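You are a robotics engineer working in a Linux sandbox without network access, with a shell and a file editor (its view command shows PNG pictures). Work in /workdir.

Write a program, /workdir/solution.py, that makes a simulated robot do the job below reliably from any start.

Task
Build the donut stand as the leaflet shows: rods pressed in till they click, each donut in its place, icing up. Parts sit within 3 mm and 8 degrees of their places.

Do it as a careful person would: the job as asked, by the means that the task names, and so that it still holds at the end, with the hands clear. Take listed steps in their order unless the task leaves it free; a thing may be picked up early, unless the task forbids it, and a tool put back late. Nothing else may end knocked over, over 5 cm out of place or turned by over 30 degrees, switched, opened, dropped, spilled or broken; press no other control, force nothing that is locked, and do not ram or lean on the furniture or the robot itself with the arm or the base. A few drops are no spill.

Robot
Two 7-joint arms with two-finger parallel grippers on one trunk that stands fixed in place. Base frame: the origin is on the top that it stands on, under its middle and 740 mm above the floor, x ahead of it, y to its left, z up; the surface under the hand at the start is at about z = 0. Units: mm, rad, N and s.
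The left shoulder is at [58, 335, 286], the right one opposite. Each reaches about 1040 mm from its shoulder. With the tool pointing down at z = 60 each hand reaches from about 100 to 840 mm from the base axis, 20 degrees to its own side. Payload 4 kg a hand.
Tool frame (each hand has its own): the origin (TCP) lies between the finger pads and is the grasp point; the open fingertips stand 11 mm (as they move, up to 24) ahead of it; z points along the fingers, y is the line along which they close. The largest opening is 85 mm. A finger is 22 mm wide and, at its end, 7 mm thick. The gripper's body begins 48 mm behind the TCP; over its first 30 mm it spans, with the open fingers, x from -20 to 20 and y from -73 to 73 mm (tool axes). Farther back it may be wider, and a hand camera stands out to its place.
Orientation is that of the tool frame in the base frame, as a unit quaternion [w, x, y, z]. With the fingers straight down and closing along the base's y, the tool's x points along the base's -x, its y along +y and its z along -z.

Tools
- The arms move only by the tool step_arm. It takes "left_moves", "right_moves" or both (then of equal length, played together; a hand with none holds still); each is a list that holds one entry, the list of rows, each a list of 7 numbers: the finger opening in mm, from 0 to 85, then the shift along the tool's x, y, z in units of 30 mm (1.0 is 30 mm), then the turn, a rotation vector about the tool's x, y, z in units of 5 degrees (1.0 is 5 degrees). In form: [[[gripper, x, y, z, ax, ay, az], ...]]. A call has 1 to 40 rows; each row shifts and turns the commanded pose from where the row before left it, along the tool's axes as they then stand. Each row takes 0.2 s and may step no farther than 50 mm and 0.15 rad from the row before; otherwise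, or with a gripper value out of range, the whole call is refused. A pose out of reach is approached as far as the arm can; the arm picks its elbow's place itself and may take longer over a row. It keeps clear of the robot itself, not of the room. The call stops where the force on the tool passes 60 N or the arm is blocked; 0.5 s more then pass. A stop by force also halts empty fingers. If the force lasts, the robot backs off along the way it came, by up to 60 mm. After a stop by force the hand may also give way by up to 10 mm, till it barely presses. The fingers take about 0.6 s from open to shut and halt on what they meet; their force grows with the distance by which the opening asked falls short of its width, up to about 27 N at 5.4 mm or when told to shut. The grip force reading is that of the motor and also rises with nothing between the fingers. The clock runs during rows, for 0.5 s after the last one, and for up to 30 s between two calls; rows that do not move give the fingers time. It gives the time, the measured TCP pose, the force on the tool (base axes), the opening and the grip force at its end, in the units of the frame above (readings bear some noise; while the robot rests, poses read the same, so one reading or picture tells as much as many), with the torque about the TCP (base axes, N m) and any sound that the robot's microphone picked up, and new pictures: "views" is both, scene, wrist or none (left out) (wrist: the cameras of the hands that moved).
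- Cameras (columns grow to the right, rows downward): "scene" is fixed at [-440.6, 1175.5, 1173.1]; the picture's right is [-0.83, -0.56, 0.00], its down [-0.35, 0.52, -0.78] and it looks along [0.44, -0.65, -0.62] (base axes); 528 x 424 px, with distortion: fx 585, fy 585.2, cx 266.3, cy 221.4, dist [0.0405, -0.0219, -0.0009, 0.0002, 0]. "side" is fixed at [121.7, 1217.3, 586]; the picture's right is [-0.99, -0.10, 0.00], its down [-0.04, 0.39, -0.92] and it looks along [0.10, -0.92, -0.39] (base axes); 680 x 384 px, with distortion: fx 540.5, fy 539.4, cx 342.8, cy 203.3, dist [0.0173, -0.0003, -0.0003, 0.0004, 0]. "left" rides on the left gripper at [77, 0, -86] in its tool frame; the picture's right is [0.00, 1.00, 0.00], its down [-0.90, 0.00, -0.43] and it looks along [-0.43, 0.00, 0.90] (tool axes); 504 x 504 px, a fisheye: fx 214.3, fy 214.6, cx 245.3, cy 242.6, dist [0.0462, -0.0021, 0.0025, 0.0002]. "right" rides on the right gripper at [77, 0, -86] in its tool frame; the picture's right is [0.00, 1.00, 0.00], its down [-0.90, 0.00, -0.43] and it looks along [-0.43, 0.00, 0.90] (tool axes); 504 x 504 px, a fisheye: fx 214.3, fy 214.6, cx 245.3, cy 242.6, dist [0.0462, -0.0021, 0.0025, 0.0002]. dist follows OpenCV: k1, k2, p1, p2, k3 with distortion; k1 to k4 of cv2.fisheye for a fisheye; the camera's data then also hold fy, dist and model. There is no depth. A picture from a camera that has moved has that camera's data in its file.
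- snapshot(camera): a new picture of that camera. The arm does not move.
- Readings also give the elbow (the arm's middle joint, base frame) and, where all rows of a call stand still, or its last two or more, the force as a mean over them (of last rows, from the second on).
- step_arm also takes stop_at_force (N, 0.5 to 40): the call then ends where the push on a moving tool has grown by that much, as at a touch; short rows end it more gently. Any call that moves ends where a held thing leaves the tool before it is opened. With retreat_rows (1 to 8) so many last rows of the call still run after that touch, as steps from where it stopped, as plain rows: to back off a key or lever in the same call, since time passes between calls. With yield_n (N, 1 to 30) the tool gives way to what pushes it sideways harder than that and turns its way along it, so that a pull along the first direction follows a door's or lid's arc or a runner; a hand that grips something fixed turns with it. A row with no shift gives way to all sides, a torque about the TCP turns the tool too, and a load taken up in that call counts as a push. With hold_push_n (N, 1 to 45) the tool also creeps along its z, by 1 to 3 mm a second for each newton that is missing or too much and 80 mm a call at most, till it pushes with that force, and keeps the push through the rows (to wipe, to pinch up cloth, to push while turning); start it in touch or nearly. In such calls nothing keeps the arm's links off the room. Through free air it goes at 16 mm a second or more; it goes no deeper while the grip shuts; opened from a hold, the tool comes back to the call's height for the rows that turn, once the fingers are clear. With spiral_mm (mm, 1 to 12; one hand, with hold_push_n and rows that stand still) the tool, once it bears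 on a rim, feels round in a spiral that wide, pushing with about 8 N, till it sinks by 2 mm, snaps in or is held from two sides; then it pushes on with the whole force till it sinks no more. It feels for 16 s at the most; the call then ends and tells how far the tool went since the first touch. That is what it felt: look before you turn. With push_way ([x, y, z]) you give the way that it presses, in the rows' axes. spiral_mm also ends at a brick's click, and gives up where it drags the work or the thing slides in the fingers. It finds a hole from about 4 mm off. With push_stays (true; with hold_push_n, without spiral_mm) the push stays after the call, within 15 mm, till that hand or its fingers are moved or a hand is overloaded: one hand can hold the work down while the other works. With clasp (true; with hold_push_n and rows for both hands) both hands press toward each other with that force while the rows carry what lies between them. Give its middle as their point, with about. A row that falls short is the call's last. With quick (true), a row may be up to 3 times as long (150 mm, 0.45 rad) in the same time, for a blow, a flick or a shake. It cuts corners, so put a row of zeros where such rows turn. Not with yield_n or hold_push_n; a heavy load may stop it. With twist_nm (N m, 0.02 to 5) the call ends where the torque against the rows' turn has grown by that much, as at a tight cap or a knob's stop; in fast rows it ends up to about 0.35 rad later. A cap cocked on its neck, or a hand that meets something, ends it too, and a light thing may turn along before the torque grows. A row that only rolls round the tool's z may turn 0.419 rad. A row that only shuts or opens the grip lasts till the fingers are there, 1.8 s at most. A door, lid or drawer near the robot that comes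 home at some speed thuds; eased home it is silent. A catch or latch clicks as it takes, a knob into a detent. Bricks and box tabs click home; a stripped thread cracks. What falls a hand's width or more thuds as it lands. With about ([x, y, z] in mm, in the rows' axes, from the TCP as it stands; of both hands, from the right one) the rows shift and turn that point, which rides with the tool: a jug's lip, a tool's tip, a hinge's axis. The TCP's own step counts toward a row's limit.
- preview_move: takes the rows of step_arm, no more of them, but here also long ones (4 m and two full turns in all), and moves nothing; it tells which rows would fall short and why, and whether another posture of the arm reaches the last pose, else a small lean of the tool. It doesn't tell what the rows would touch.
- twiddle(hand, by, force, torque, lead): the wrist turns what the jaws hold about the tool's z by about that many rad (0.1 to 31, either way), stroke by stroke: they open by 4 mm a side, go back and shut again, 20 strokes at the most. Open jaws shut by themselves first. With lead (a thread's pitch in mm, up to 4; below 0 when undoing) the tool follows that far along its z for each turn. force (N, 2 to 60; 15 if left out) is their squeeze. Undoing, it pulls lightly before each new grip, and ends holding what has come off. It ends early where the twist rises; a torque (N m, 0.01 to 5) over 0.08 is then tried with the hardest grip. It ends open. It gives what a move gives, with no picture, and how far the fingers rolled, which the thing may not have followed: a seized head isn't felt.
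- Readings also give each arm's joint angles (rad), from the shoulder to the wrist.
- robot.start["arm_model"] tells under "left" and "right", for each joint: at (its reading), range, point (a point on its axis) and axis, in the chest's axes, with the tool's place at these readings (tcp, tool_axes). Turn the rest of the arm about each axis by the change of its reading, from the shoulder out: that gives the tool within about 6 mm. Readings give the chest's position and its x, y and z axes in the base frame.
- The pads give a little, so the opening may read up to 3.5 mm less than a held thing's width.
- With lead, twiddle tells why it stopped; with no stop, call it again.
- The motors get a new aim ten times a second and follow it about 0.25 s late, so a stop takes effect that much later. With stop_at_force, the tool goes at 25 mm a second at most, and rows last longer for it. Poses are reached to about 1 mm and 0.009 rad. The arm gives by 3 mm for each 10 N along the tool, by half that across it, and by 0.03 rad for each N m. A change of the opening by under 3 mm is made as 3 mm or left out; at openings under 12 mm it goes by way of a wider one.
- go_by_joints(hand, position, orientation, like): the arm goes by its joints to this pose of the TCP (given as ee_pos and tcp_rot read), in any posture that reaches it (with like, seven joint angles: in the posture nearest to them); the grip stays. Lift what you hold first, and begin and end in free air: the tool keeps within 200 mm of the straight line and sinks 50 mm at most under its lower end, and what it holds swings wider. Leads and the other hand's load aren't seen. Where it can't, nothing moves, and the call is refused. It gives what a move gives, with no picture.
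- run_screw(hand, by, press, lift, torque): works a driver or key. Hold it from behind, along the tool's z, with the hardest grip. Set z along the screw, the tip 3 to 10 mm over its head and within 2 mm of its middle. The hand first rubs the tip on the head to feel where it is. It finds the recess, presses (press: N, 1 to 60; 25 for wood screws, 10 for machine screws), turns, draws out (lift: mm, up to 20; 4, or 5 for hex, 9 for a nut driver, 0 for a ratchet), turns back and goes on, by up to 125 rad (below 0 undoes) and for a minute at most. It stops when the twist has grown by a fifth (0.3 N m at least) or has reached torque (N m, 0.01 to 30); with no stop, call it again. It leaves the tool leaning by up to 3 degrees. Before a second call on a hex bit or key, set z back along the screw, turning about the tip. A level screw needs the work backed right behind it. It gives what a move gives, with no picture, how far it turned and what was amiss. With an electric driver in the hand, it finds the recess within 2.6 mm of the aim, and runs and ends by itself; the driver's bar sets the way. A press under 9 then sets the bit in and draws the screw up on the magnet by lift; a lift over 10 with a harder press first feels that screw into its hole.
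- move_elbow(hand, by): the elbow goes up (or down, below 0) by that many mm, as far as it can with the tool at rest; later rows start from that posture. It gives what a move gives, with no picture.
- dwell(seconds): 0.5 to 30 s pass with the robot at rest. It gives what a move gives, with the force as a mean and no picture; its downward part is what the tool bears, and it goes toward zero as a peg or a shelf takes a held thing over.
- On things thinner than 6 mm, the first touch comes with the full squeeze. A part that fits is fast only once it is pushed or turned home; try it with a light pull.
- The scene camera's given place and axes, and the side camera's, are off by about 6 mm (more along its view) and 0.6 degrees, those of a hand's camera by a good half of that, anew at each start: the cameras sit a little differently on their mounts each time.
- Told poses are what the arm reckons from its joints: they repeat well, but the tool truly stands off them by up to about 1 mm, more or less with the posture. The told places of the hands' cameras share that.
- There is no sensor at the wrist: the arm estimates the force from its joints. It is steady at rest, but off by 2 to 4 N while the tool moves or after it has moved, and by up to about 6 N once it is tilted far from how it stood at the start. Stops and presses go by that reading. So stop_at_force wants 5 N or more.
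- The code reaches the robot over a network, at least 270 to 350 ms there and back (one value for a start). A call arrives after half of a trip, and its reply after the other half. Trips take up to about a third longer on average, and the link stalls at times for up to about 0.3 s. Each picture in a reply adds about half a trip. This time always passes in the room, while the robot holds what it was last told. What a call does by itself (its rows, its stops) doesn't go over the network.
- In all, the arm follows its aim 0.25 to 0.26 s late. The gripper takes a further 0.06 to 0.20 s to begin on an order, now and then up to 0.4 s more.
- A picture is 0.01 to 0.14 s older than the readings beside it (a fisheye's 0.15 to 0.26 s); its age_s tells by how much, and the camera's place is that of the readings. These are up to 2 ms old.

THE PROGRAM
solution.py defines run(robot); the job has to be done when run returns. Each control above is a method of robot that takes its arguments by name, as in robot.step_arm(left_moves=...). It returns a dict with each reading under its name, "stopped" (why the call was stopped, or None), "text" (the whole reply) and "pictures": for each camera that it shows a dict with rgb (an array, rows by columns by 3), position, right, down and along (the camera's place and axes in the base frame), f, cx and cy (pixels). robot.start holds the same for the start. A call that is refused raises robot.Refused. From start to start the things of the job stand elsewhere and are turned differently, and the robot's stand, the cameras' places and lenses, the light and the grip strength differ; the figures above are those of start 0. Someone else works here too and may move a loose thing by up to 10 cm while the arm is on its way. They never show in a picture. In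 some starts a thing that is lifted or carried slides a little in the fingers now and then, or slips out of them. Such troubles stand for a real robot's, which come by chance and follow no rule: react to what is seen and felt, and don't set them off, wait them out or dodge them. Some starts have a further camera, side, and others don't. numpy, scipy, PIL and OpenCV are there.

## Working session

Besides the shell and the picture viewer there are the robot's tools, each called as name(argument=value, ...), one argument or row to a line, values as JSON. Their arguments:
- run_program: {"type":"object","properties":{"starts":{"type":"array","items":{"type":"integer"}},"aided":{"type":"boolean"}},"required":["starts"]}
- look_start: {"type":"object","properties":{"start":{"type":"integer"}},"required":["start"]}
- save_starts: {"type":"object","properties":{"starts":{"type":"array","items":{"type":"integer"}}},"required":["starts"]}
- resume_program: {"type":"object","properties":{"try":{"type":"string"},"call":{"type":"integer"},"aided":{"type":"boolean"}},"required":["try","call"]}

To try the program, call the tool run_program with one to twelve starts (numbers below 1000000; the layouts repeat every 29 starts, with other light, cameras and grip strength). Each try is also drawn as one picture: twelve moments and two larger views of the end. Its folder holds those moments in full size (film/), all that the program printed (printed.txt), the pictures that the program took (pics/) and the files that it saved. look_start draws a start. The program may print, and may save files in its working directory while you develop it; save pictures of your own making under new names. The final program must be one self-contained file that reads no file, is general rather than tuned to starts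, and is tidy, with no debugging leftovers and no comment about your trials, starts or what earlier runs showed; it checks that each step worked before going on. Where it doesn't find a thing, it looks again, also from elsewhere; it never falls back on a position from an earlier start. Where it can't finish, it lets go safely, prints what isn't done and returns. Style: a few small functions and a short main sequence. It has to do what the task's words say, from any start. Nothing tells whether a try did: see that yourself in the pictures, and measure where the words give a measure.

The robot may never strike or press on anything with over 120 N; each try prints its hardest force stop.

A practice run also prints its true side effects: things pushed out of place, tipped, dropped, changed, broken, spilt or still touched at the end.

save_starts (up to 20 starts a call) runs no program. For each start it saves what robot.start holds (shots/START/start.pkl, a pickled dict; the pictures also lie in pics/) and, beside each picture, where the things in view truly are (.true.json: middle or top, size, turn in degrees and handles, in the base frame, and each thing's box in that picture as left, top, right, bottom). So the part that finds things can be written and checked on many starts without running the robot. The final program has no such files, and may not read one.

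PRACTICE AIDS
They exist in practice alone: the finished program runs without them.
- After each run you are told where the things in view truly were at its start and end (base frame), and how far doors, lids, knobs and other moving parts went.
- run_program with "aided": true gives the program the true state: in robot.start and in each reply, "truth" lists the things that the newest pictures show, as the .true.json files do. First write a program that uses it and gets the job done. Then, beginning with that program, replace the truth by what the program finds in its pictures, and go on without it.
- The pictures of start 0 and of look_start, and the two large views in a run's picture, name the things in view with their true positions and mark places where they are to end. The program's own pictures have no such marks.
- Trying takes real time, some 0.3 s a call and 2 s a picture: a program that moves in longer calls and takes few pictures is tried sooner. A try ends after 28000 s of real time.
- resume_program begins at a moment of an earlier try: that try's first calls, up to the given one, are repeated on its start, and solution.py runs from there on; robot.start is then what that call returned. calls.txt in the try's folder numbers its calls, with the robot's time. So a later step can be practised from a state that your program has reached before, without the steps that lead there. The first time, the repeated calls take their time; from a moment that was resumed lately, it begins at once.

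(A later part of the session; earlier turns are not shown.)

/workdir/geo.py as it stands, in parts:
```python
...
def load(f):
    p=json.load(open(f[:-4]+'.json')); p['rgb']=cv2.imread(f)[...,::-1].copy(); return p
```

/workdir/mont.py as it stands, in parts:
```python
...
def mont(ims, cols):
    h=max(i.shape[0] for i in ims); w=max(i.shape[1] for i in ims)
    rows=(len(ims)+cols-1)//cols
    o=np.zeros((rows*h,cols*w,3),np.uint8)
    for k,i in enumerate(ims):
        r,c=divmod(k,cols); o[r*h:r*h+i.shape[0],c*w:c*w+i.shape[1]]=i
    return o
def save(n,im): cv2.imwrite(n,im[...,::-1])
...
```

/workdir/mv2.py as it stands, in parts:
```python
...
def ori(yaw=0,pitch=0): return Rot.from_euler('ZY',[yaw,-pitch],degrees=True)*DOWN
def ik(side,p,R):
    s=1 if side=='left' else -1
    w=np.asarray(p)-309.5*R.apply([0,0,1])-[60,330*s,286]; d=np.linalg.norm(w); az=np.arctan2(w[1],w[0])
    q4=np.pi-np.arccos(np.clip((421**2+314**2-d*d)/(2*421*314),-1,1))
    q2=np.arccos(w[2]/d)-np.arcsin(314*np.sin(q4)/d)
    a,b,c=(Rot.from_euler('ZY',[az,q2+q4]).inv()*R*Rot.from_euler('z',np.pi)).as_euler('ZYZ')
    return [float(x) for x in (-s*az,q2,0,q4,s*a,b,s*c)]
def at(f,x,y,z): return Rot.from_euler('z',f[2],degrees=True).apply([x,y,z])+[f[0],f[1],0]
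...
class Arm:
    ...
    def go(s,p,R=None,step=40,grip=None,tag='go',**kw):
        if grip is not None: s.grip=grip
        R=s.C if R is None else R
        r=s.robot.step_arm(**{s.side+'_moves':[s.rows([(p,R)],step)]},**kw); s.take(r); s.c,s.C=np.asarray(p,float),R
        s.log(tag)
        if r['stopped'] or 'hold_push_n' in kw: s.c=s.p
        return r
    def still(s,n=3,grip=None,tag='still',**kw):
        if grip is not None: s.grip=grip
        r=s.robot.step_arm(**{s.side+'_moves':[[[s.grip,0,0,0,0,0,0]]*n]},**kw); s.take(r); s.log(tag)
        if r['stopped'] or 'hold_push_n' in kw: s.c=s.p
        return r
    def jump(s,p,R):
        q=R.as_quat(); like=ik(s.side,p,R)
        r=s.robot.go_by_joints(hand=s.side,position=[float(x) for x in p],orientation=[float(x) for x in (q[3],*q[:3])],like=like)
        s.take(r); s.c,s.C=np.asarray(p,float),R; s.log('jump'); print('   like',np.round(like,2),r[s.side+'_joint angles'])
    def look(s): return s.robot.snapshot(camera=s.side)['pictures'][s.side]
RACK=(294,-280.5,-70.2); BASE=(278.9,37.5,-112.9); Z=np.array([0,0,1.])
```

run_program(
  starts=[0],
)

```text
start 0: the program ran to its end; ended at 134 s after 67 calls; force stops 0; side effects: none; picture: runs/007_start0/film.png
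truly, at the start (base frame, mm): marble base middle [279.0, 38.0, 12.0], turned -113.0 degrees; oak disc middle [269.0, -210.0, 26.0], turned -70.0 degrees; strawberry ring donut middle [320.0, 414.0, 18.0], turned -129.0 degrees; vanilla ring donut middle [399.0, 414.0, 18.0], turned -82.0 degrees; chocolate ring donut middle [241.0, 414.0, 18.0], turned -35.0 degrees; horseshoe finial middle [205.0, -238.0, 52.0], turned -70.0 degrees; oak disc middle [294.0, -281.0, 26.0], turned -70.0 degrees; chocolate ring donut middle [241.0, 335.0, 18.0], turned 153.0 degrees; strawberry ring donut middle [320.0, 335.0, 18.0], turned -160.0 degrees; vanilla ring donut middle [399.0, 335.0, 18.0], turned -113.0 degrees; strawberry ring donut middle [320.0, 256.0, 18.0], turned -66.0 degrees; trophy finial middle [228.0, -304.0, 51.0], turned -70.0 degrees; oak disc middle [319.0, -351.0, 26.0], turned -70.0 degrees; vanilla ring donut middle [399.0, 256.0, 18.0], turned 122.0 degrees; chocolate ring donut middle [241.0, 256.0, 18.0], turned 169.0 degrees; rose finial middle [252.0, -370.0, 51.0], turned -70.0 degrees
truly, at the end (base frame, mm): marble base middle [279.0, 38.0, 12.0], turned -113.0 degrees; oak disc middle [269.0, -210.0, 26.0], turned -70.0 degrees; strawberry ring donut middle [320.0, 414.0, 18.0], turned -129.0 degrees; vanilla ring donut middle [399.0, 414.0, 18.0], turned -82.0 degrees; chocolate ring donut middle [241.0, 414.0, 18.0], turned -35.0 degrees; horseshoe finial middle [205.0, -238.0, 52.0], turned -70.0 degrees; oak disc middle [294.0, -281.0, 26.0], turned -70.0 degrees; chocolate ring donut middle [241.0, 335.0, 18.0], turned 153.0 degrees; strawberry ring donut middle [320.0, 335.0, 18.0], turned -160.0 degrees; vanilla ring donut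 middle [399.0, 335.0, 18.0], turned -113.0 degrees; strawberry ring donut middle [320.0, 256.0, 18.0], turned -66.0 degrees; trophy finial middle [228.0, -304.0, 51.0], turned -70.0 degrees; oak disc middle [319.0, -351.0, 26.0], turned -70.0 degrees; vanilla ring donut middle [399.0, 256.0, 18.0], turned 122.0 degrees; chocolate ring donut middle [241.0, 256.0, 18.0], turned 169.0 degrees; rose finial middle [252.0, -370.0, 51.0], turned -70.0 degrees
g0.1 
go      r t93 p[328.3 117.1 255. ] e[-1.3 -1.7 -5. ] a[-0.1 -0.1  0.8] F[-0.1 -1.   0.7] w39.6 g0.1 
jump    r t96 p[ 330.8 -193.7  300.5] e[ 0.3 -0.7  0.5] a[0.1 0.2 0. ] F[0.4 1.3 0. ] w39.6 g0.0 
   like [ 0.47  0.01  0.    1.88 -0.    1.26 -0.12] [0.419, 0.014, -0.044, 1.869, -0.002, 1.262, -0.112]
go      r t98 p[ 330.2 -193.6  132.1] e[-0.3 -0.6 -0.9] a[-0.2  0.4  0.1] F[ 0.3 -2.1  2.2] w39.6 g0.1 
go      r t99 p[ 331.  -193.3   87.8] e[ 0.5 -0.3 -0.2] a[-0.   0.2  0. ] F[-2.2 -1.   1.3] w39.6 g0.1 
shut    r t101 p[ 330.7 -193.4   87.9] e[ 0.2 -0.4 -0.1] a[ 0.2 -0.1  0.1] F[-0.5 -1.9  1.8] w8.0 g26.7 left_mean force: [0.19, 0.11, 0.77] | right_mean force: [-0.83, -1.67, 1.64]
lift    r t103 p[ 330.6 -193.3  113.3] e[ 0.1 -0.3  0.3] a[ 0.2 -0.1  0.1] F[-0.4 -1.3 -0.8] w8.0 g26.6 
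go      r t104 p[ 330.  -192.8  268.8] e[-0.5  0.2  0.8] a[ 0.2 -0.1  0.1] F[-0.4 -1.7  0.1] w8.0 g27.0 
go      r t107 p[255.2 -55.7 267.9] e[-0.6  0.1 -0.1] a[ 0.   0.  -0.1] F[ 0.5 -1.  -1.5] w8.0 g27.1 
go      r t109 p[255.6 -56.  127.7] e[-0.2 -0.2 -0.3] a[ 0.   0.  -0.1] F[-0.5  0.   0.8] w8.0 g26.8 
go      r t110 p[256.3 -52.9 128. ] e[0.5 0.4 0. ] a[ 0.   0.  -0.1] F[-0.1 -2.2  0.4] w8.0 g26.6 
touch   r t112 p[256.1 -53.3 107.8] e[ 0.3  0.  29.8] a[ 0.   0.  -0.1] F[-0.5 -1.9  1.9] w8.0 g26.7 stopped in row 6 (right hand): the force on the tool changed by as much as was asked; the commanded pose now lies on the row's line, as far along as the tool got
spiral  r t127 p[254.7 -56.9  60.8] e[ -1.4  -3.6 -47. ] a[ 0.5 -0.2 -0.2] F[-0.4 -1.1  1.9] w7.6 g27.0 left_mean force: [0.1, 0.05, 0.79] | right_mean force: [-0.8, -1.14, 10.56] | the right tool went since the first touch: [-1.3, -3.7, -47.1] | heard: snap | stopped in row 8 (right hand): it sank and bears again, or is held from two sides; the commanded pose is now the measured one
pull    r t129 p[254.7 -56.9  60.8] e[ 0.  0. -4.] a[ 0.5 -0.2 -0.2] F[-0.6 -1.3  1.2] w7.6 g27.0 stopped in row 2 (right hand): the force on the tool changed by as much as was asked; the commanded pose now lies on the row's line, as far along as the tool got
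open    r t131 p[254.7 -56.9  61. ] e[0.  0.  0.2] a[ 0.5 -0.2 -0.2] F[-1.  -1.1  2.1] w40.8 g0.1 left_mean force: [0.16, 0.04, 0.8] | right_mean force: [-0.88, -1.21, 1.93]
go      r t132 p[254.1 -57.6 111.3] e[-0.6 -0.7  0.5] a[ 0.7 -0.4 -0.2] F[ 0.9 -0.4  1. ] w40.8 g0.0 
go      r t134 p[253.6 -58.7 260.2] e[-1.1 -1.8  0.2] a[ 0.7 -0.4 -0.2] F[-0.5 -0.5  0.2] w40.8 g0.2
```

```bash
cd /workdir; D=$(ls -d runs/* | tail -1); grep -v '^go' $D/printed.txt | cut -c1-400 | head -34; ls $D/pics/*.png | xargs -n1 basename | tr '\n' ' '; python3 -c "
from geo import *; from mont import *
import glob
fs=sorted(glob.glob('$D/pics/*.png'))[4:]
ims=[load(f)['rgb'][60:400,80:420] for f in fs]
save('v/a.png',mont(ims[:18],6))
"
```

```text
jump    l t8 p[200.4 650.2 349.8] e[ 0.4  0.2 -0.2] a[0.1 0.1 0.1] F[-0.1 -0.3  0.8] w85.2 g0.1 
   like [-1.16  0.09  0.    1.63  0.    1.42  0.11] [-1.061, 0.089, 0.11, 1.627, -0.009, 1.426, 0.124]
jump    r t15 p[ 378.1 -324.6  300.1] e[0.2 0.1 0.1] a[0.  0.  0.1] F[-1.3  0.   1.5] w85.2 g0.1 
   like [ 0.02  0.05  0.    1.84 -0.    1.26  0.33] [-0.044, 0.047, -0.058, 1.836, 0.002, 1.258, 0.335]
shut    r t20 p[ 377.4 -324.6  141.2] e[-0.5  0.1  0.2] a[-0.1  0.1  0.1] F[-0.6  0.4  1.4] w8.0 g26.9 left_mean force: [-0.05, -0.25, 0.81] | right_mean force: [-0.6, 0.42, 1.25]
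lift    r t22 p[ 377.5 -324.5  166. ] e[-0.4  0.2  0. ] a[-0.1  0.1  0.1] F[-1.4  0.2 -0.9] w8.0 g27.1 
touch   r t32 p[292.1  32.  161.2] e[-0.6  0.3 30.2] a[-0.1 -0.1 -0.1] F[ 0.2 -0.3  2.9] w8.0 g26.8 stopped in row 6 (right hand): the force on the tool changed by as much as was asked; the commanded pose now lies on the row's line, as far along as the tool got
push10  r t35 p[292.9  32.4 161.4] e[0.8 0.4 0.2] a[ 0.1  0.1 -0.1] F[-0.4 -1.5  9.9] w8.0 g26.8 left_mean force: [-0.04, -0.29, 0.78] | right_mean force: [-0.48, -1.33, 8.86]
push20  r t37 p[294.1  34.5 156.3] e[ 1.2  2.1 -5.1] a[ 0.6 -0.1 -0.1] F[-0.8 -0.7 17.4] w8.0 g26.3 left_mean force: [-0.09, -0.29, 0.77] | right_mean force: [-0.53, -1.52, 16.34]
push30  r t40 p[293.   31.6 125.5] e[ -1.1  -2.9 -30.8] a[-0.2  0.  -0.1] F[-1.8 -1.2  0.3] w7.6 g26.8 left_mean force: [-0.11, -0.22, 0.79] | right_mean force: [-0.33, 0.2, 13.12]
push40  r t42 p[293.7  32.3 112.5] e[  0.7   0.7 -13. ] a[ 0.6 -0.5 -0.1] F[ -7.1 -13.2  42.4] w7.6 g26.9 left_mean force: [-0.08, -0.2, 0.81] | right_mean force: [-3.16, -5.78, 25.97] | heard: snap
pull    r t44 p[293.6  32.2 112.8] e[-0.1 -0.1 -3.7] a[ 0.8 -0.4 -0. ] F[-1.3 -2.4  1.6] w7.6 g27.1 stopped in row 1 (right hand): the force on the tool changed by as much as was asked; the commanded pose now lies on the row's line, as far along as the tool got
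open    r t45 p[293.5  32.5 112.9] e[-0.1  0.3  0.1] a[ 0.2 -0.  -0. ] F[-1.9 -3.3  3.5] w39.6 g0.1 left_mean force: [-0.01, 0.02, 0.76] | right_mean force: [-1.59, -2.83, 1.97]
jump    r t51 p[ 353.9 -259.4  300. ] e[-0.3 -0.6  0. ] a[-0.   0.2 -0.1] F[0.5 0.8 0.8] w39.6 g0.1 
   like [ 0.24  0.01  0.    1.88 -0.    1.26  0.11] [0.204, 0.012, -0.024, 1.873, -0.002, 1.26, 0.119]
shut    r t56 p[ 353.8 -259.2  115.2] e[-0.4 -0.4  0.2] a[-0.1  0.3  0. ] F[ 0.  -2.1  2.2] w8.0 g26.6 left_mean force: [0.03, 0.05, 0.75] | right_mean force: [0.01, -2.07, 2.13]
lift    r t58 p[ 354.2 -258.8  140.7] e[-0.   0.   0.7] a[0.1 0.2 0. ] F[-1.5 -0.6 -1.5] w8.0 g26.8 
touch   r t68 p[331.6 119.1 134.8] e[ 0.4 -0.1 29.8] a[ 0.1  0.1 -0. ] F[-0.8 -1.  -0.2] w8.0 g26.4 stopped in row 6 (right hand): the force on the tool changed by as much as was asked; the commanded pose now lies on the row's line, as far along as the tool got
spiral  r t86 p[329.6 118.8 118.7] e[ -2.   -0.3 -16.1] a[ 0.5 -0.5 -0. ] F[ 1.4 -1.5  9.4] w7.6 g26.5 left_mean force: [0.08, 0.06, 0.74] | right_mean force: [-1.56, -2.01, 8.3] | the right tool went since the first touch: [-1.9, -1.3, -1.5]
pull    r t88 p[328.9 117.6 118.6] e[-0.7 -1.2 -4.1] a[ 0.2 -0.4  0.8] F[ 3.5 -0.6  2.6] w7.6 g26.8 
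open    r t90 p[327.9 117.3 117.6] e[-1.7 -1.5 -5.1] a[-0.3 -0.   0.8] F[-0.6 -1.4 -0.5] w39.6 g0.0 left_mean force: [0.11, 0.1, 0.74] | right_mean force: [0.62, -1.17, 0.58]
jump    r t96 p[ 330.8 -193.7  300.5] e[ 0.3 -0.7  0.5] a[0.1 0.2 0. ] F[0.4 1.3 0. ] w39.6 g0.0 
   like [ 0.47  0.01  0.    1.88 -0.    1.26 -0.12] [0.419, 0.014, -0.044, 1.869, -0.002, 1.262, -0.112]
shut    r t101 p[ 330.7 -193.4   87.9] e[ 0.2 -0.4 -0.1] a[ 0.2 -0.1  0.1] F[-0.5 -1.9  1.8] w8.0 g26.7 left_mean force: [0.19, 0.11, 0.77] | right_mean force: [-0.83, -1.67, 1.64]
lift    r t103 p[ 330.6 -193.3  113.3] e[ 0.1 -0.3  0.3] a[ 0.2 -0.1  0.1] F[-0.4 -1.3 -0.8] w8.0 g26.6 
touch   r t112 p[256.1 -53.3 107.8] e[ 0.3  0.  29.8] a[ 0.   0.  -0.1] F[-0.5 -1.9  1.9] w8.0 g26.7 stopped in row 6 (right hand): the force on the tool changed by as much as was asked; the commanded pose now lies on the row's line, as far along as the tool got
spiral  r t127 p[254.7 -56.9  60.8] e[ -1.4  -3.6 -47. ] a[ 0.5 -0.2 -0.2] F[-0.4 -1.1  1.9] w7.6 g27.0 left_mean force: [0.1, 0.05, 0.79] | right_mean force: [-0.8, -1.14, 10.56] | the right tool went since the first touch: [-1.3, -3.7, -47.1] | heard: snap | stopped in row 8 (right hand): it sank and bears again, or is held from two sides; the commanded pose is now the measured one
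pull    r t129 p[254.7 -56.9  60.8] e[ 0.  0. -4.] a[ 0.5 -0.2 -0.2] F[-0.6 -1.3  1.2] w7.6 g27.0 stopped in row 2 (right hand): the force on the tool changed by as much as was asked; the commanded pose now lies on the row's line, as far along as the tool got
open    r t131 p[254.7 -56.9  61. ] e[0.  0.  0.2] a[ 0.5 -0.2 -0.2] F[-1.  -1.1  2.1] w40.8 g0.1 left_mean force: [0.16, 0.04, 0.8] | right_mean force: [-0.88, -1.21, 1.93]
000_left.png 000_right.png 000_scene.png 000_side.png 006_right.png 010_right.png 013_right.png 017_right.png 019_right.png 026_right.png 030_right.png 035_right.png 039_right.png 043_right.png 046_right.png 052_right.png 056_right.png 061_right.png 065_right.png 069_right.png 072_right.png 078_right.png 082_right.png 
```

View /workdir/v/a.png

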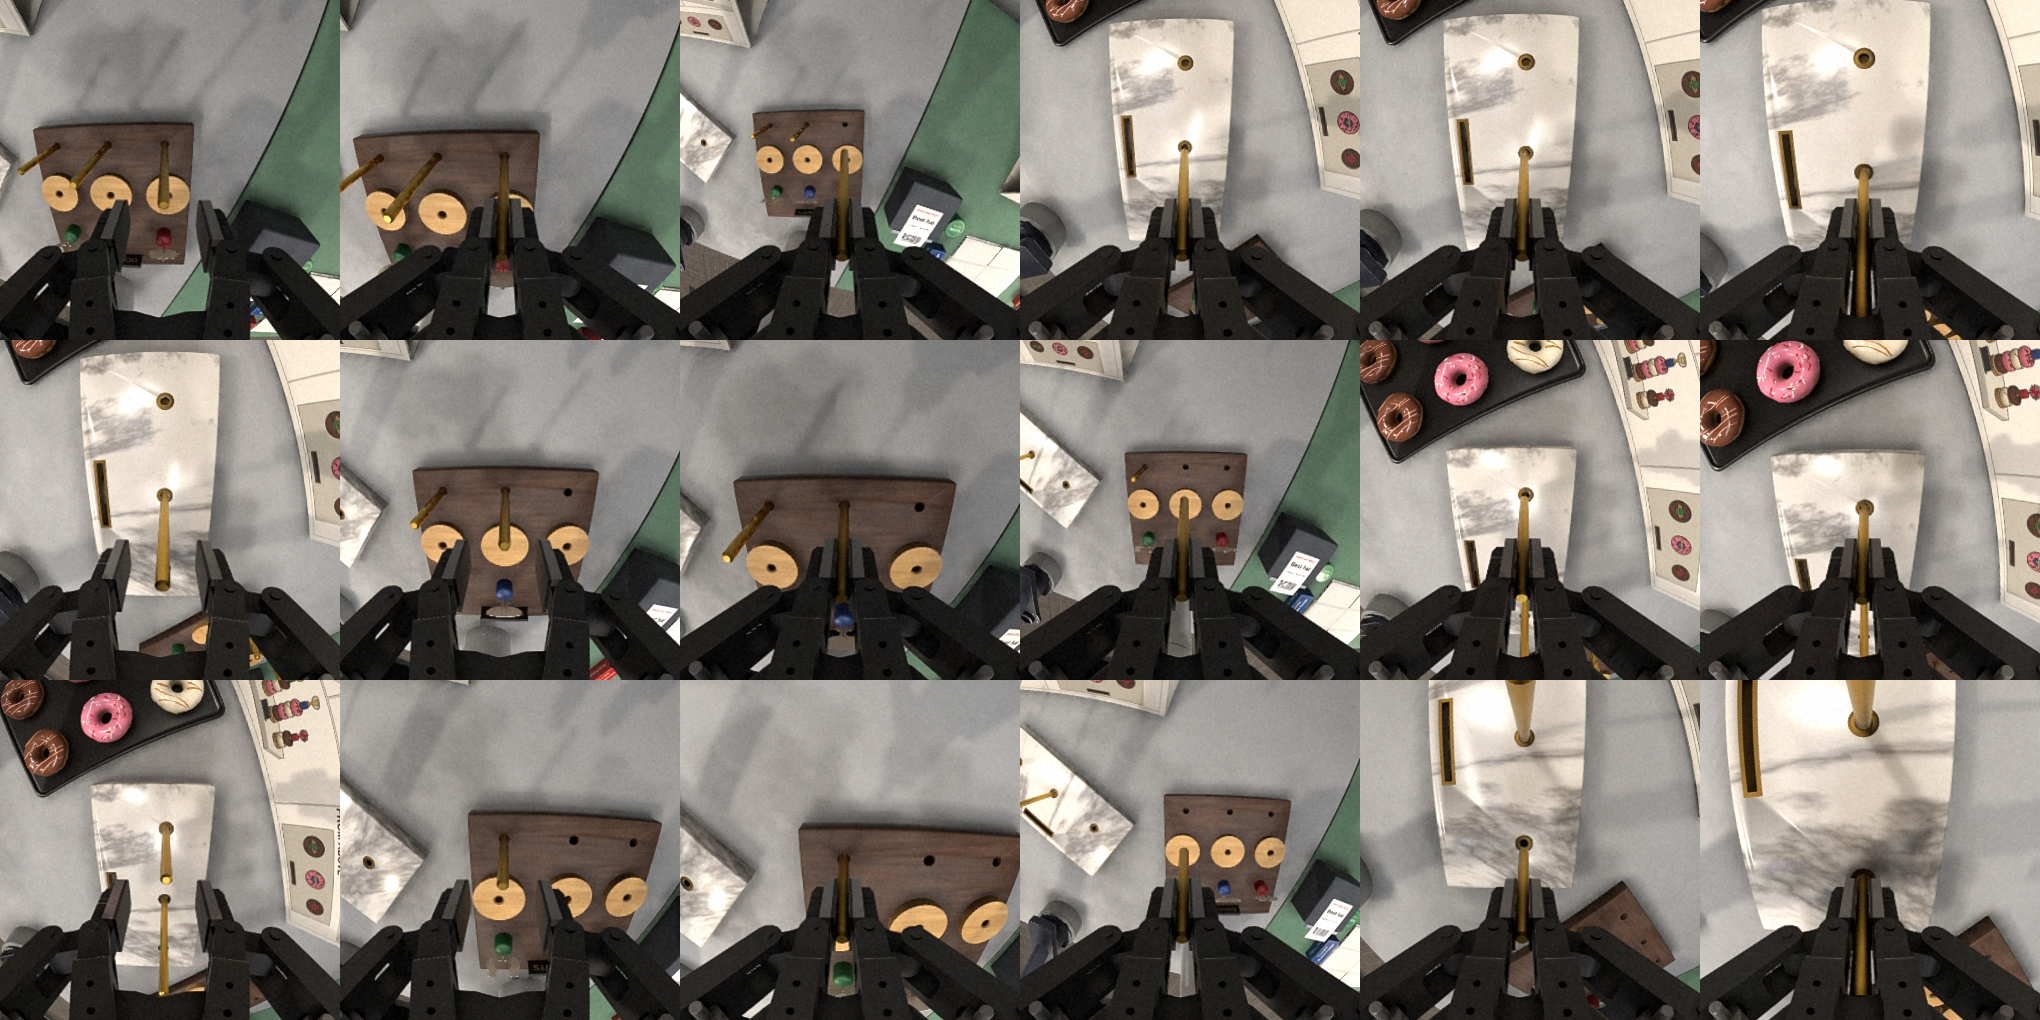

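```bash
cd /workdir
cat mv2.py > solution.py; cat >> solution.py <<'E'
def run(robot):
    L=Arm(robot,'left'); R=Arm(robot,'right')
    h=at(BASE,-95,15,0); O=ori(-113)
    R.jump(h+Z*280,O); R.go(h+Z*180,grip=0); R.go(h+Z*150,step=5,stop_at_force=6,tag='touch')
    for f in (10,15,20,25,30,40):
        if 'snap' in R.still(5,hold_push_n=f,tag=f'push{f}')['text']: break
    R.go(R.c+Z*100)
    for dx,bx,top,off in ((0,0,160,(0,0,0)),(-75,-95,134,(1.5,0,0)),(75,95,108,(0,3,0))):
        O=ori(-110,-30); t=O.apply([0,0,14]); g=at(RACK,dx,0,29)-t
        R.jump(g*[1,1,0]+Z*300,O); R.go(g+Z*70,grip=68); R.look(); R.go(g,step=20,stop_at_force=8,tag='down'); R.still(1,grip=0,tag='shut'); R.look()
        R.go(g+Z*170); 
        O=ori(-60,-30); t=O.apply([0,0,14]); h=at(BASE,bx,15,0)-t+off
        R.go(h+Z*199,O); R.go(h+Z*(top+20)); R.look()
        r=R.go(h+Z*(top-10),step=5,stop_at_force=6,tag='thread'); R.look()
        if r['stopped']: R.still(8,hold_push_n=8,spiral_mm=4,tag='spiral',push_way=[float(x) for x in O.inv().apply(-Z)]); R.look()
        R.go(R.c*[1,1,0]+Z*(max(33,top-112)-t[2]),step=10,stop_at_force=8,tag='lower'); R.look()
        R.still(1,grip=70,tag='open'); R.go(R.c*[1,1,0]+Z*200); R.look()
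    R.jump((200,-650,350),ori(-240))
    for (x,y),bx,top,w in (((320,256),-95,134,50),((241,256),0,160,47),((399,256),95,108,0)):
        O=ori(90,-30); t=O.apply([0,0,14]); g=np.array([x,y,18])-t
        L.jump(g*[1,1,0]+Z*300,O); L.go(g+Z*70,grip=68); L.look(); L.go(g,step=20,stop_at_force=8,tag='down')
        if w==50:
            for ww in (56,53): L.still(5,grip=ww,tag=f'shut{ww}')
        L.still(5,grip=w,tag='shut'); L.look()
        L.go(g+Z*180,tag='lift')
        O=ori(130,-30); t=O.apply([0,0,14]); h=at(BASE,bx,15,0)-t
        L.go(h+Z*199,O); L.go(h+Z*(top+20)); L.look()
        r=L.go(h+Z*(top-15),step=5,stop_at_force=6,tag='thread')
        L.go(h+Z*49,step=10,stop_at_force=8,tag='lower'); L.look()
        L.still(1,grip=70,tag='open'); L.go(L.c*[1,1,0]+Z*200); L.look()
E
```

```text
(no output)
```

resume_program(
  try="007_start0",
  call=67,
)

```text
start 0: the program ran to its end; ended at 343 s after 110 calls; force stops 0; side effects: ds vanilla2 broken; picture: runs/008_start0/film.png
truly, at the start (base frame, mm): marble base middle [279.0, 38.0, 12.0], turned -113.0 degrees; oak disc middle [269.0, -210.0, 26.0], turned -70.0 degrees; strawberry ring donut middle [320.0, 414.0, 18.0], turned -129.0 degrees; vanilla ring donut middle [399.0, 414.0, 18.0], turned -82.0 degrees; chocolate ring donut middle [241.0, 414.0, 18.0], turned -35.0 degrees; horseshoe finial middle [205.0, -238.0, 52.0], turned -70.0 degrees; oak disc middle [294.0, -281.0, 26.0], turned -70.0 degrees; chocolate ring donut middle [241.0, 335.0, 18.0], turned 153.0 degrees; strawberry ring donut middle [320.0, 335.0, 18.0], turned -160.0 degrees; vanilla ring donut middle [399.0, 335.0, 18.0], turned -113.0 degrees; strawberry ring donut middle [320.0,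 256.0, 18.0], turned -66.0 degrees; trophy finial middle [228.0, -304.0, 51.0], turned -70.0 degrees; oak disc middle [319.0, -351.0, 26.0], turned -70.0 degrees; vanilla ring donut middle [399.0, 256.0, 18.0], turned 122.0 degrees; chocolate ring donut middle [241.0, 256.0, 18.0], turned 169.0 degrees; rose finial middle [252.0, -370.0, 51.0], turned -70.0 degrees
truly, at the end (base frame, mm): marble base middle [279.0, 38.0, 12.0], turned -113.0 degrees; oak disc middle [269.0, -210.0, 26.0], turned -70.0 degrees; strawberry ring donut middle [320.0, 414.0, 18.0], turned -129.0 degrees; vanilla ring donut middle [399.0, 414.0, 18.0], turned -82.0 degrees; chocolate ring donut middle [241.0, 414.0, 18.0], turned -35.0 degrees; horseshoe finial middle [205.0, -238.0, 52.0], turned -70.0 degrees; oak disc middle [294.0, -281.0, 26.0], turned -70.0 degrees; chocolate ring donut middle [241.0, 335.0, 18.0], turned 153.0 degrees; strawberry ring donut middle [320.0, 335.0, 18.0], turned -160.0 degrees; vanilla ring donut middle [399.0, 335.0, 18.0], turned -113.0 degrees; strawberry ring donut middle [330.0, 117.0, 37.0], turned -21.0 degrees; trophy finial middle [228.0, -304.0, 51.0], turned -70.0 degrees; oak disc middle [319.0, -351.0, 26.0], turned -70.0 degrees; vanilla ring donut middle [257.0, -57.0, 113.0], turned 163.0 degrees; chocolate ring donut middle [241.0, 256.0, 18.0], turned 169.0 degrees; rose finial middle [297.0, -391.0, 24.0], turned -143.0 degrees
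    l t299 p[241.3 263.1 323.2] e[3.000e-01 1.000e-01 1.131e+02] a[ 0.5 -0.2  0. ] F[-0.7 -0.6  0.3] w47.2 g0.0 
go      l t303 p[288.2  37.4 323.8] e[ -0.    0.4 112.7] a[ 0.3  0.1 -0. ] F[-1.7 -0.6  1.7] w47.2 g0.1 
go      l t304 p[288.2  37.2 305.5] e[ -0.    0.2 113.4] a[ 0.2 -0.  -0.1] F[-1.5 -0.7  4.3] w47.2 g0.1 
thread  l t306 p[288.4  37.2 270.3] e[  0.2   0.2 113.2] a[ 0.2 -0.  -0.2] F[-1.4 -1.4  4.1] w47.2 g0.1 
lower   l t311 p[288.2  37.4 174.8] e[ -0.    0.4 113.7] a[ 0.2 -0.  -0.1] F[ 0.5 -1.   4. ] w47.2 g0.1 
open    l t313 p[288.2  37.3 175. ] e[ -0.    0.3 113.9] a[ 0.2 -0.  -0.2] F[ 0.3 -1.   3.9] w70.4 g0.1 left_mean force: [0.38, -1.02, 3.91] | right_mean force: [0.09, -0.97, 2.17]
go      l t315 p[288.   37.6 313.7] e[ -0.2   0.6 113.7] a[ 0.2 -0.2 -0. ] F[ 0.1 -2.   0.1] w70.4 g0.0 
jump    l t319 p[399.1 262.9 299.6] e[ 0.1 -0.1 -0.4] a[-0.3  0.1  0.2] F[-0.9 -1.7  1.7] w70.4 g0.1 
   like [-0.25  0.16  0.    1.85 -0.52  1.31  2.01] [-0.316, 0.161, -0.065, 1.854, -0.52, 1.311, 2.004]
go      l t321 p[398.7 262.9  99.8] e[-0.3 -0.1 -0.3] a[-0.3  0.1  0.2] F[ 0.1 -0.3  0.8] w67.2 g0.1 
down    l t325 p[398.3 262.5  29.6] e[-0.7 -0.5 -0.5] a[-0.2  0.   0.1] F[-0.5 -0.1  2.6] w67.2 g0.1 
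shut    l t327 p[399.2 263.6  31.2] e[0.2 0.6 1.1] a[-0.1 -0.1  0.1] F[-2.1  0.2  5.4] w31.2 g24.4 left_mean force: [-1.5, 0.13, 4.34] | right_mean force: [0.1, -0.95, 2.17]
lift    l t330 p[398.9 264.1 210.5] e[-0.1  1.1  0.4] a[ 0.  -0.2  0. ] F[-0.5 -1.4 -1. ] w24.4 g22.2 
go      l t334 p[251.4 -50.5 211.5] e[ 0.1 -0.   0.4] a[ 0.  -0.   0.1] F[1.6 1.7 1.9] w22.4 g22.2 
go      l t336 p[251.2 -49.7 140.2] e[-0.1  0.8  0.1] a[-0.1 -0.  -0. ] F[-1.5 -0.7  2.8] w22.4 g22.1 
thread  l t338 p[251.  -50.4 130.3] e[-0.3  0.1 25.2] a[0.1 0.  0. ] F[-0.3 -0.6  1.5] w22.4 g22.4 stopped in row 4 (left hand): the force on the tool changed by as much as was asked; the commanded pose now lies on the row's line, as far along as the tool got
lower   l t339 p[251.1 -50.4 130.4] e[-0.2  0.1 69.3] a[0.1 0.  0. ] F[ 0.8 -0.6  1.5] w22.4 g21.3 stopped in row 1 (left hand): the force on the tool changed by as much as was asked; the commanded pose now lies on the row's line, as far along as the tool got
open    l t341 p[251.1 -50.4 130.3] e[ 0.   0.  -0.1] a[0.1 0.  0. ] F[ 0.7 -0.5  1.8] w69.6 g0.0 left_mean force: [0.69, -0.52, 1.83] | right_mean force: [0.07, -1.26, 2.04]
go      l t343 p[251.2 -50.4 200.7] e[0.1 0.  0.7] a[0.1 0.  0. ] F[ 0.1 -0.9  1.7] w69.6 g0.2
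```

```bash
cd /workdir; D=$(ls -d runs/* | tail -1); grep -v -E '^go|like|^jump' $D/printed.txt | sed 's/left_mean force[^|]*|//; s/the commanded pose.*//' | cut -c1-260 | head -42; ls $D/pics/*.png | xargs -n1 basename | tr '\n' ' '; python3 -c "
from geo import *; from mont import *
import glob
fs=sorted(glob.glob('$D/pics/*.png'))
ims=[load(f)['rgb'][110:390,110:390] for f in fs if 'scene' not in f and 'side' not in f]
save('v/a.png',mont(ims[-35:],7))
"
```

```text
touch   r t140 p[330.1 120.1 160.2] e[ 0.4  0.9 10.2] a[ 0.   0.  -0.2] F[-0.3 -0.7  2.6] w0.0 g17.9 stopped in row 6 (right hand): the force on the tool changed by as much as was asked; 
push10  r t142 p[330.7 120.8 159.8] e[ 0.6  0.7 -0.4] a[ 0.3 -0.2 -0.3] F[-0.4 -2.7  9.8] w0.0 g16.9  right_mean force: [-0.07, -1.58, 8.05]
push15  r t144 p[330.6 120.2 159. ] e[-0.1 -0.6 -0.8] a[ 0.3 -0.3 -0.3] F[ 0.6 -1.7 12.2] w0.0 g17.1  right_mean force: [0.0, -2.24, 13.63] | heard: snap
down    r t157 p[ 291.7 -287.4  133.2] e[ 0.1 -0.3 92.1] a[-0.2  0.1  0. ] F[-1.2  0.5  1.4] w67.6 g0.1 right hand out of reach, approached as far as the arm can: row 1 (row 1: joint 4 at its end (1 is at the shoulder); short by 14.0 mm and 0.0 rad)
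shut    r t159 p[ 291.7 -287.4  133.1] e[ 0.1 -0.3 92. ] a[-0.2  0.1  0. ] F[-1.2  0.6  1.3] w0.0 g21.8  right_mean force: [-1.21, 0.58, 1.36]
thread  r t169 p[297.   25.7 253.8] e[ 0.8  0.1 91.7] a[-0.1  0.  -0.1] F[-2.7 -1.   2.5] w0.0 g21.9 
lower   r t174 p[297.2  25.2 184.8] e[  1.   -0.4 124.7] a[-0.1  0.  -0.1] F[-1.1 -1.1  2. ] w0.0 g21.0 stopped in row 9 (right hand): the force on the tool changed by as much as was asked; 
open    r t176 p[297.1  25.7 184.9] e[-0.1  0.5  0.1] a[-0.1  0.  -0.1] F[-1.5 -0.2  0.4] w70.4 g0.0  right_mean force: [-1.12, -0.26, 0.87]
down    r t187 p[ 266.3 -216.3  199.2] e[1.000e-01 2.000e-01 1.581e+02] a[0.1 0.2 0.1] F[ 1.1 -1.3  1.4] w67.2 g0.1 right hand out of reach, approached as far as the arm can: row 1 (row 1: joint 4 at its end (1 is at the shoulder); short by 14.0 mm and 0.0 rad
shut    r t189 p[ 266.3 -216.3  199.1] e[1.00e-01 2.00e-01 1.58e+02] a[0.1 0.2 0.1] F[ 1.1 -1.3  1.5] w0.0 g19.7  right_mean force: [1.06, -1.31, 1.42]
thread  r t198 p[334.9 113.3 293.3] e[  0.2   0.2 157.2] a[-0.1  0.2  0. ] F[-0.6 -1.5  2. ] w0.0 g18.8 
lower   r t203 p[334.9 113.6 202.4] e[  0.2   0.5 157.3] a[-0.1  0.2  0. ] F[-1.7 -0.8  2.4] w0.0 g19.4 
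open    r t205 p[335.  113.6 202.5] e[  0.3   0.5 157.4] a[-0.1  0.2  0. ] F[-1.6 -0.9  2.4] w70.0 g0.1  right_mean force: [-1.63, -0.93, 2.29]
down    r t217 p[ 316.9 -357.1   60.4] e[-0.1  0.5 19.3] a[-0.   0.3  0.2] F[0.  0.3 1.8] w67.2 g0.0 stopped in row 4 (right hand): the force on the tool changed by as much as was asked; 
shut    r t219 p[ 317.3 -358.1   60.2] e[ 0.4 -1.  -0.2] a[-0.1  0.1 -0. ] F[0.3 0.3 0.6] w0.0 g21.6  right_mean force: [-0.17, 0.13, 3.66]
thread  r t227 p[259.8 -60.4 134. ] e[ 0.5 -1.5 23.9] a[-0.  0. -0.] F[-0.1 -0.5  2. ] w0.0 g22.0 stopped in row 3 (right hand): the force on the tool changed by as much as was asked; 
spiral  r t241 p[263.4 -70.4 128. ] e[  3.6 -10.   -6. ] a[0.3 0.4 1.9] F[-1.7 -3.1  1.8] w0.0 g21.8  right_mean force: [0.04, -2.64, 9.84] | the right tool went since the first touch: [3.6, -10.0, -6.1] | stopped in row 8 (right hand): it sank and bears again
lower   r t243 p[263.9 -70.4 127.9] e[ 0.5  0.  82.8] a[0.4 0.4 1.9] F[-0.6 -3.4  1.5] w0.0 g16.3 stopped in row 1 (right hand): the force on the tool changed by as much as was asked; 
open    r t245 p[263.3 -69.4 127.5] e[-0.6  1.  -0.4] a[0.3 0.2 1.8] F[ 0.5 -3.2  0.8] w70.8 g0.2  right_mean force: [0.02, -3.22, 0.84]
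down    l t266 p[319.5 262.9  29.9] e[-0.5 -0.1 -0.2] a[-0.3  0.  -0.3] F[-1.5 -0.1  1.9] w68.4 g0.0 
shut56  l t269 p[319.8 263.1  29.9] e[-0.2  0.1 -0.2] a[-0.3  0.  -0.3] F[-1.6  0.1  1.3] w56.4 g0.0  right_mean force: [0.06, -0.94, 2.07]
shut53  l t270 p[319.8 263.1  29.9] e[-0.2  0.1 -0.2] a[-0.3  0.  -0.3] F[-1.5  0.1  1.3] w53.6 g0.3  right_mean force: [0.04, -0.93, 2.07]
shut    l t272 p[319.7 263.2  30.4] e[-0.3  0.2  0.3] a[-0.3  0.  -0.3] F[-1.8  0.3  3.1] w48.8 g2.1  right_mean force: [0.04, -0.93, 2.07]
lift    l t275 p[319.7 263.5 210.5] e[-0.3  0.5  0.4] a[0. 0. 0.] F[-1.4 -0.6  1.5] w48.4 g1.6 
thread  l t280 p[326.1 124.3 157.4] e[ 0.9 -0.2 26.3] a[0.1 0.3 0.2] F[-1.9 -0.1  2.9] w48.4 g1.8 left hand out of reach, approached as far as the arm can: row 3 (row 3: joint 4 at its end (1 is at the shoulder); short by 6.0 mm and 0.0 rad)
lower   l t282 p[327.8 124.  154.1] e[ 2.6 -0.5 93. ] a[0.1 0.3 0.2] F[-0.3 -1.1  3.1] w48.4 g1.9 left hand out of reach, approached as far as the arm can: row 1 (row 1: joint 4 at its end (1 is at the shoulder); short by 7.0 mm and 0.0 rad)
open    l t283 p[327.8 124.  154.3] e[ 2.6 -0.5 93.2] a[ 0.2  0.2 -0.3] F[ 0.1 -1.4  3.1] w70.4 g0.0  right_mean force: [0.07, -0.95, 2.04] | heard: thud
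down    l t295 p[241.1 263.  143.6] e[1.000e-01 0.000e+00 1.135e+02] a[ 0.3  0.1 -0.1] F[-1.  -0.7  2.3] w67.2 g0.0 left hand out of reach, approached as far as the arm can: row 1 (row 1: joint 4 at its end (1 is at the shoulder); short by 14.0 mm and 0.0 rad)
shut    l t297 p[241.  263.  143.5] e[  0.    0.  113.4] a[ 0.3  0.1 -0.1] F[-1.  -0.7  2.4] w47.2 g0.0  right_mean force: [0.09, -0.91, 2.03]
lift    l t299 p[241.3 263.1 323.2] e[3.000e-01 1.000e-01 1.131e+02] a[ 0.5 -0.2  0. ] F[-0.7 -0.6  0.3] w47.2 g0.0 
thread  l t306 p[288.4  37.2 270.3] e[  0.2   0.2 113.2] a[ 0.2 -0.  -0.2] F[-1.4 -1.4  4.1] w47.2 g0.1 
lower   l t311 p[288.2  37.4 174.8] e[ -0.    0.4 113.7] a[ 0.2 -0.  -0.1] F[ 0.5 -1.   4. ] w47.2 g0.1 
open    l t313 p[288.2  37.3 175. ] e[ -0.    0.3 113.9] a[ 0.2 -0.  -0.2] F[ 0.3 -1.   3.9] w70.4 g0.1  right_mean force: [0.09, -0.97, 2.17]
down    l t325 p[398.3 262.5  29.6] e[-0.7 -0.5 -0.5] a[-0.2  0.   0.1] F[-0.5 -0.1  2.6] w67.2 g0.1 
shut    l t327 p[399.2 263.6  31.2] e[0.2 0.6 1.1] a[-0.1 -0.1  0.1] F[-2.1  0.2  5.4] w31.2 g24.4  right_mean force: [0.1, -0.95, 2.17]
lift    l t330 p[398.9 264.1 210.5] e[-0.1  1.1  0.4] a[ 0.  -0.2  0. ] F[-0.5 -1.4 -1. ] w24.4 g22.2 
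thread  l t338 p[251.  -50.4 130.3] e[-0.3  0.1 25.2] a[0.1 0.  0. ] F[-0.3 -0.6  1.5] w22.4 g22.4 stopped in row 4 (left hand): the force on the tool changed by as much as was asked; 
lower   l t339 p[251.1 -50.4 130.4] e[-0.2  0.1 69.3] a[0.1 0.  0. ] F[ 0.8 -0.6  1.5] w22.4 g21.3 stopped in row 1 (left hand): the force on the tool changed by as much as was asked; 
open    l t341 p[251.1 -50.4 130.3] e[ 0.   0.  -0.1] a[0.1 0.  0. ] F[ 0.7 -0.5  1.8] w69.6 g0.0  right_mean force: [0.07, -1.26, 2.04]
096_right.png 099_right.png 104_right.png 106_right.png 109_right.png 112_right.png 116_right.png 119_right.png 124_right.png 126_right.png 128_right.png 132_right.png 135_right.png 139_right.png 143_right.png 145_right.png 148_right.png 150_right.png 153_right.png 158_left.png 163_left.png 168_left.png 171_left.png 174_left.png 178_left.png 181_left.png 185_left.png 189_left.png 192_left.png 195_left.png 199_left.png 203_left.png 206_left.png 210_left.png 
```

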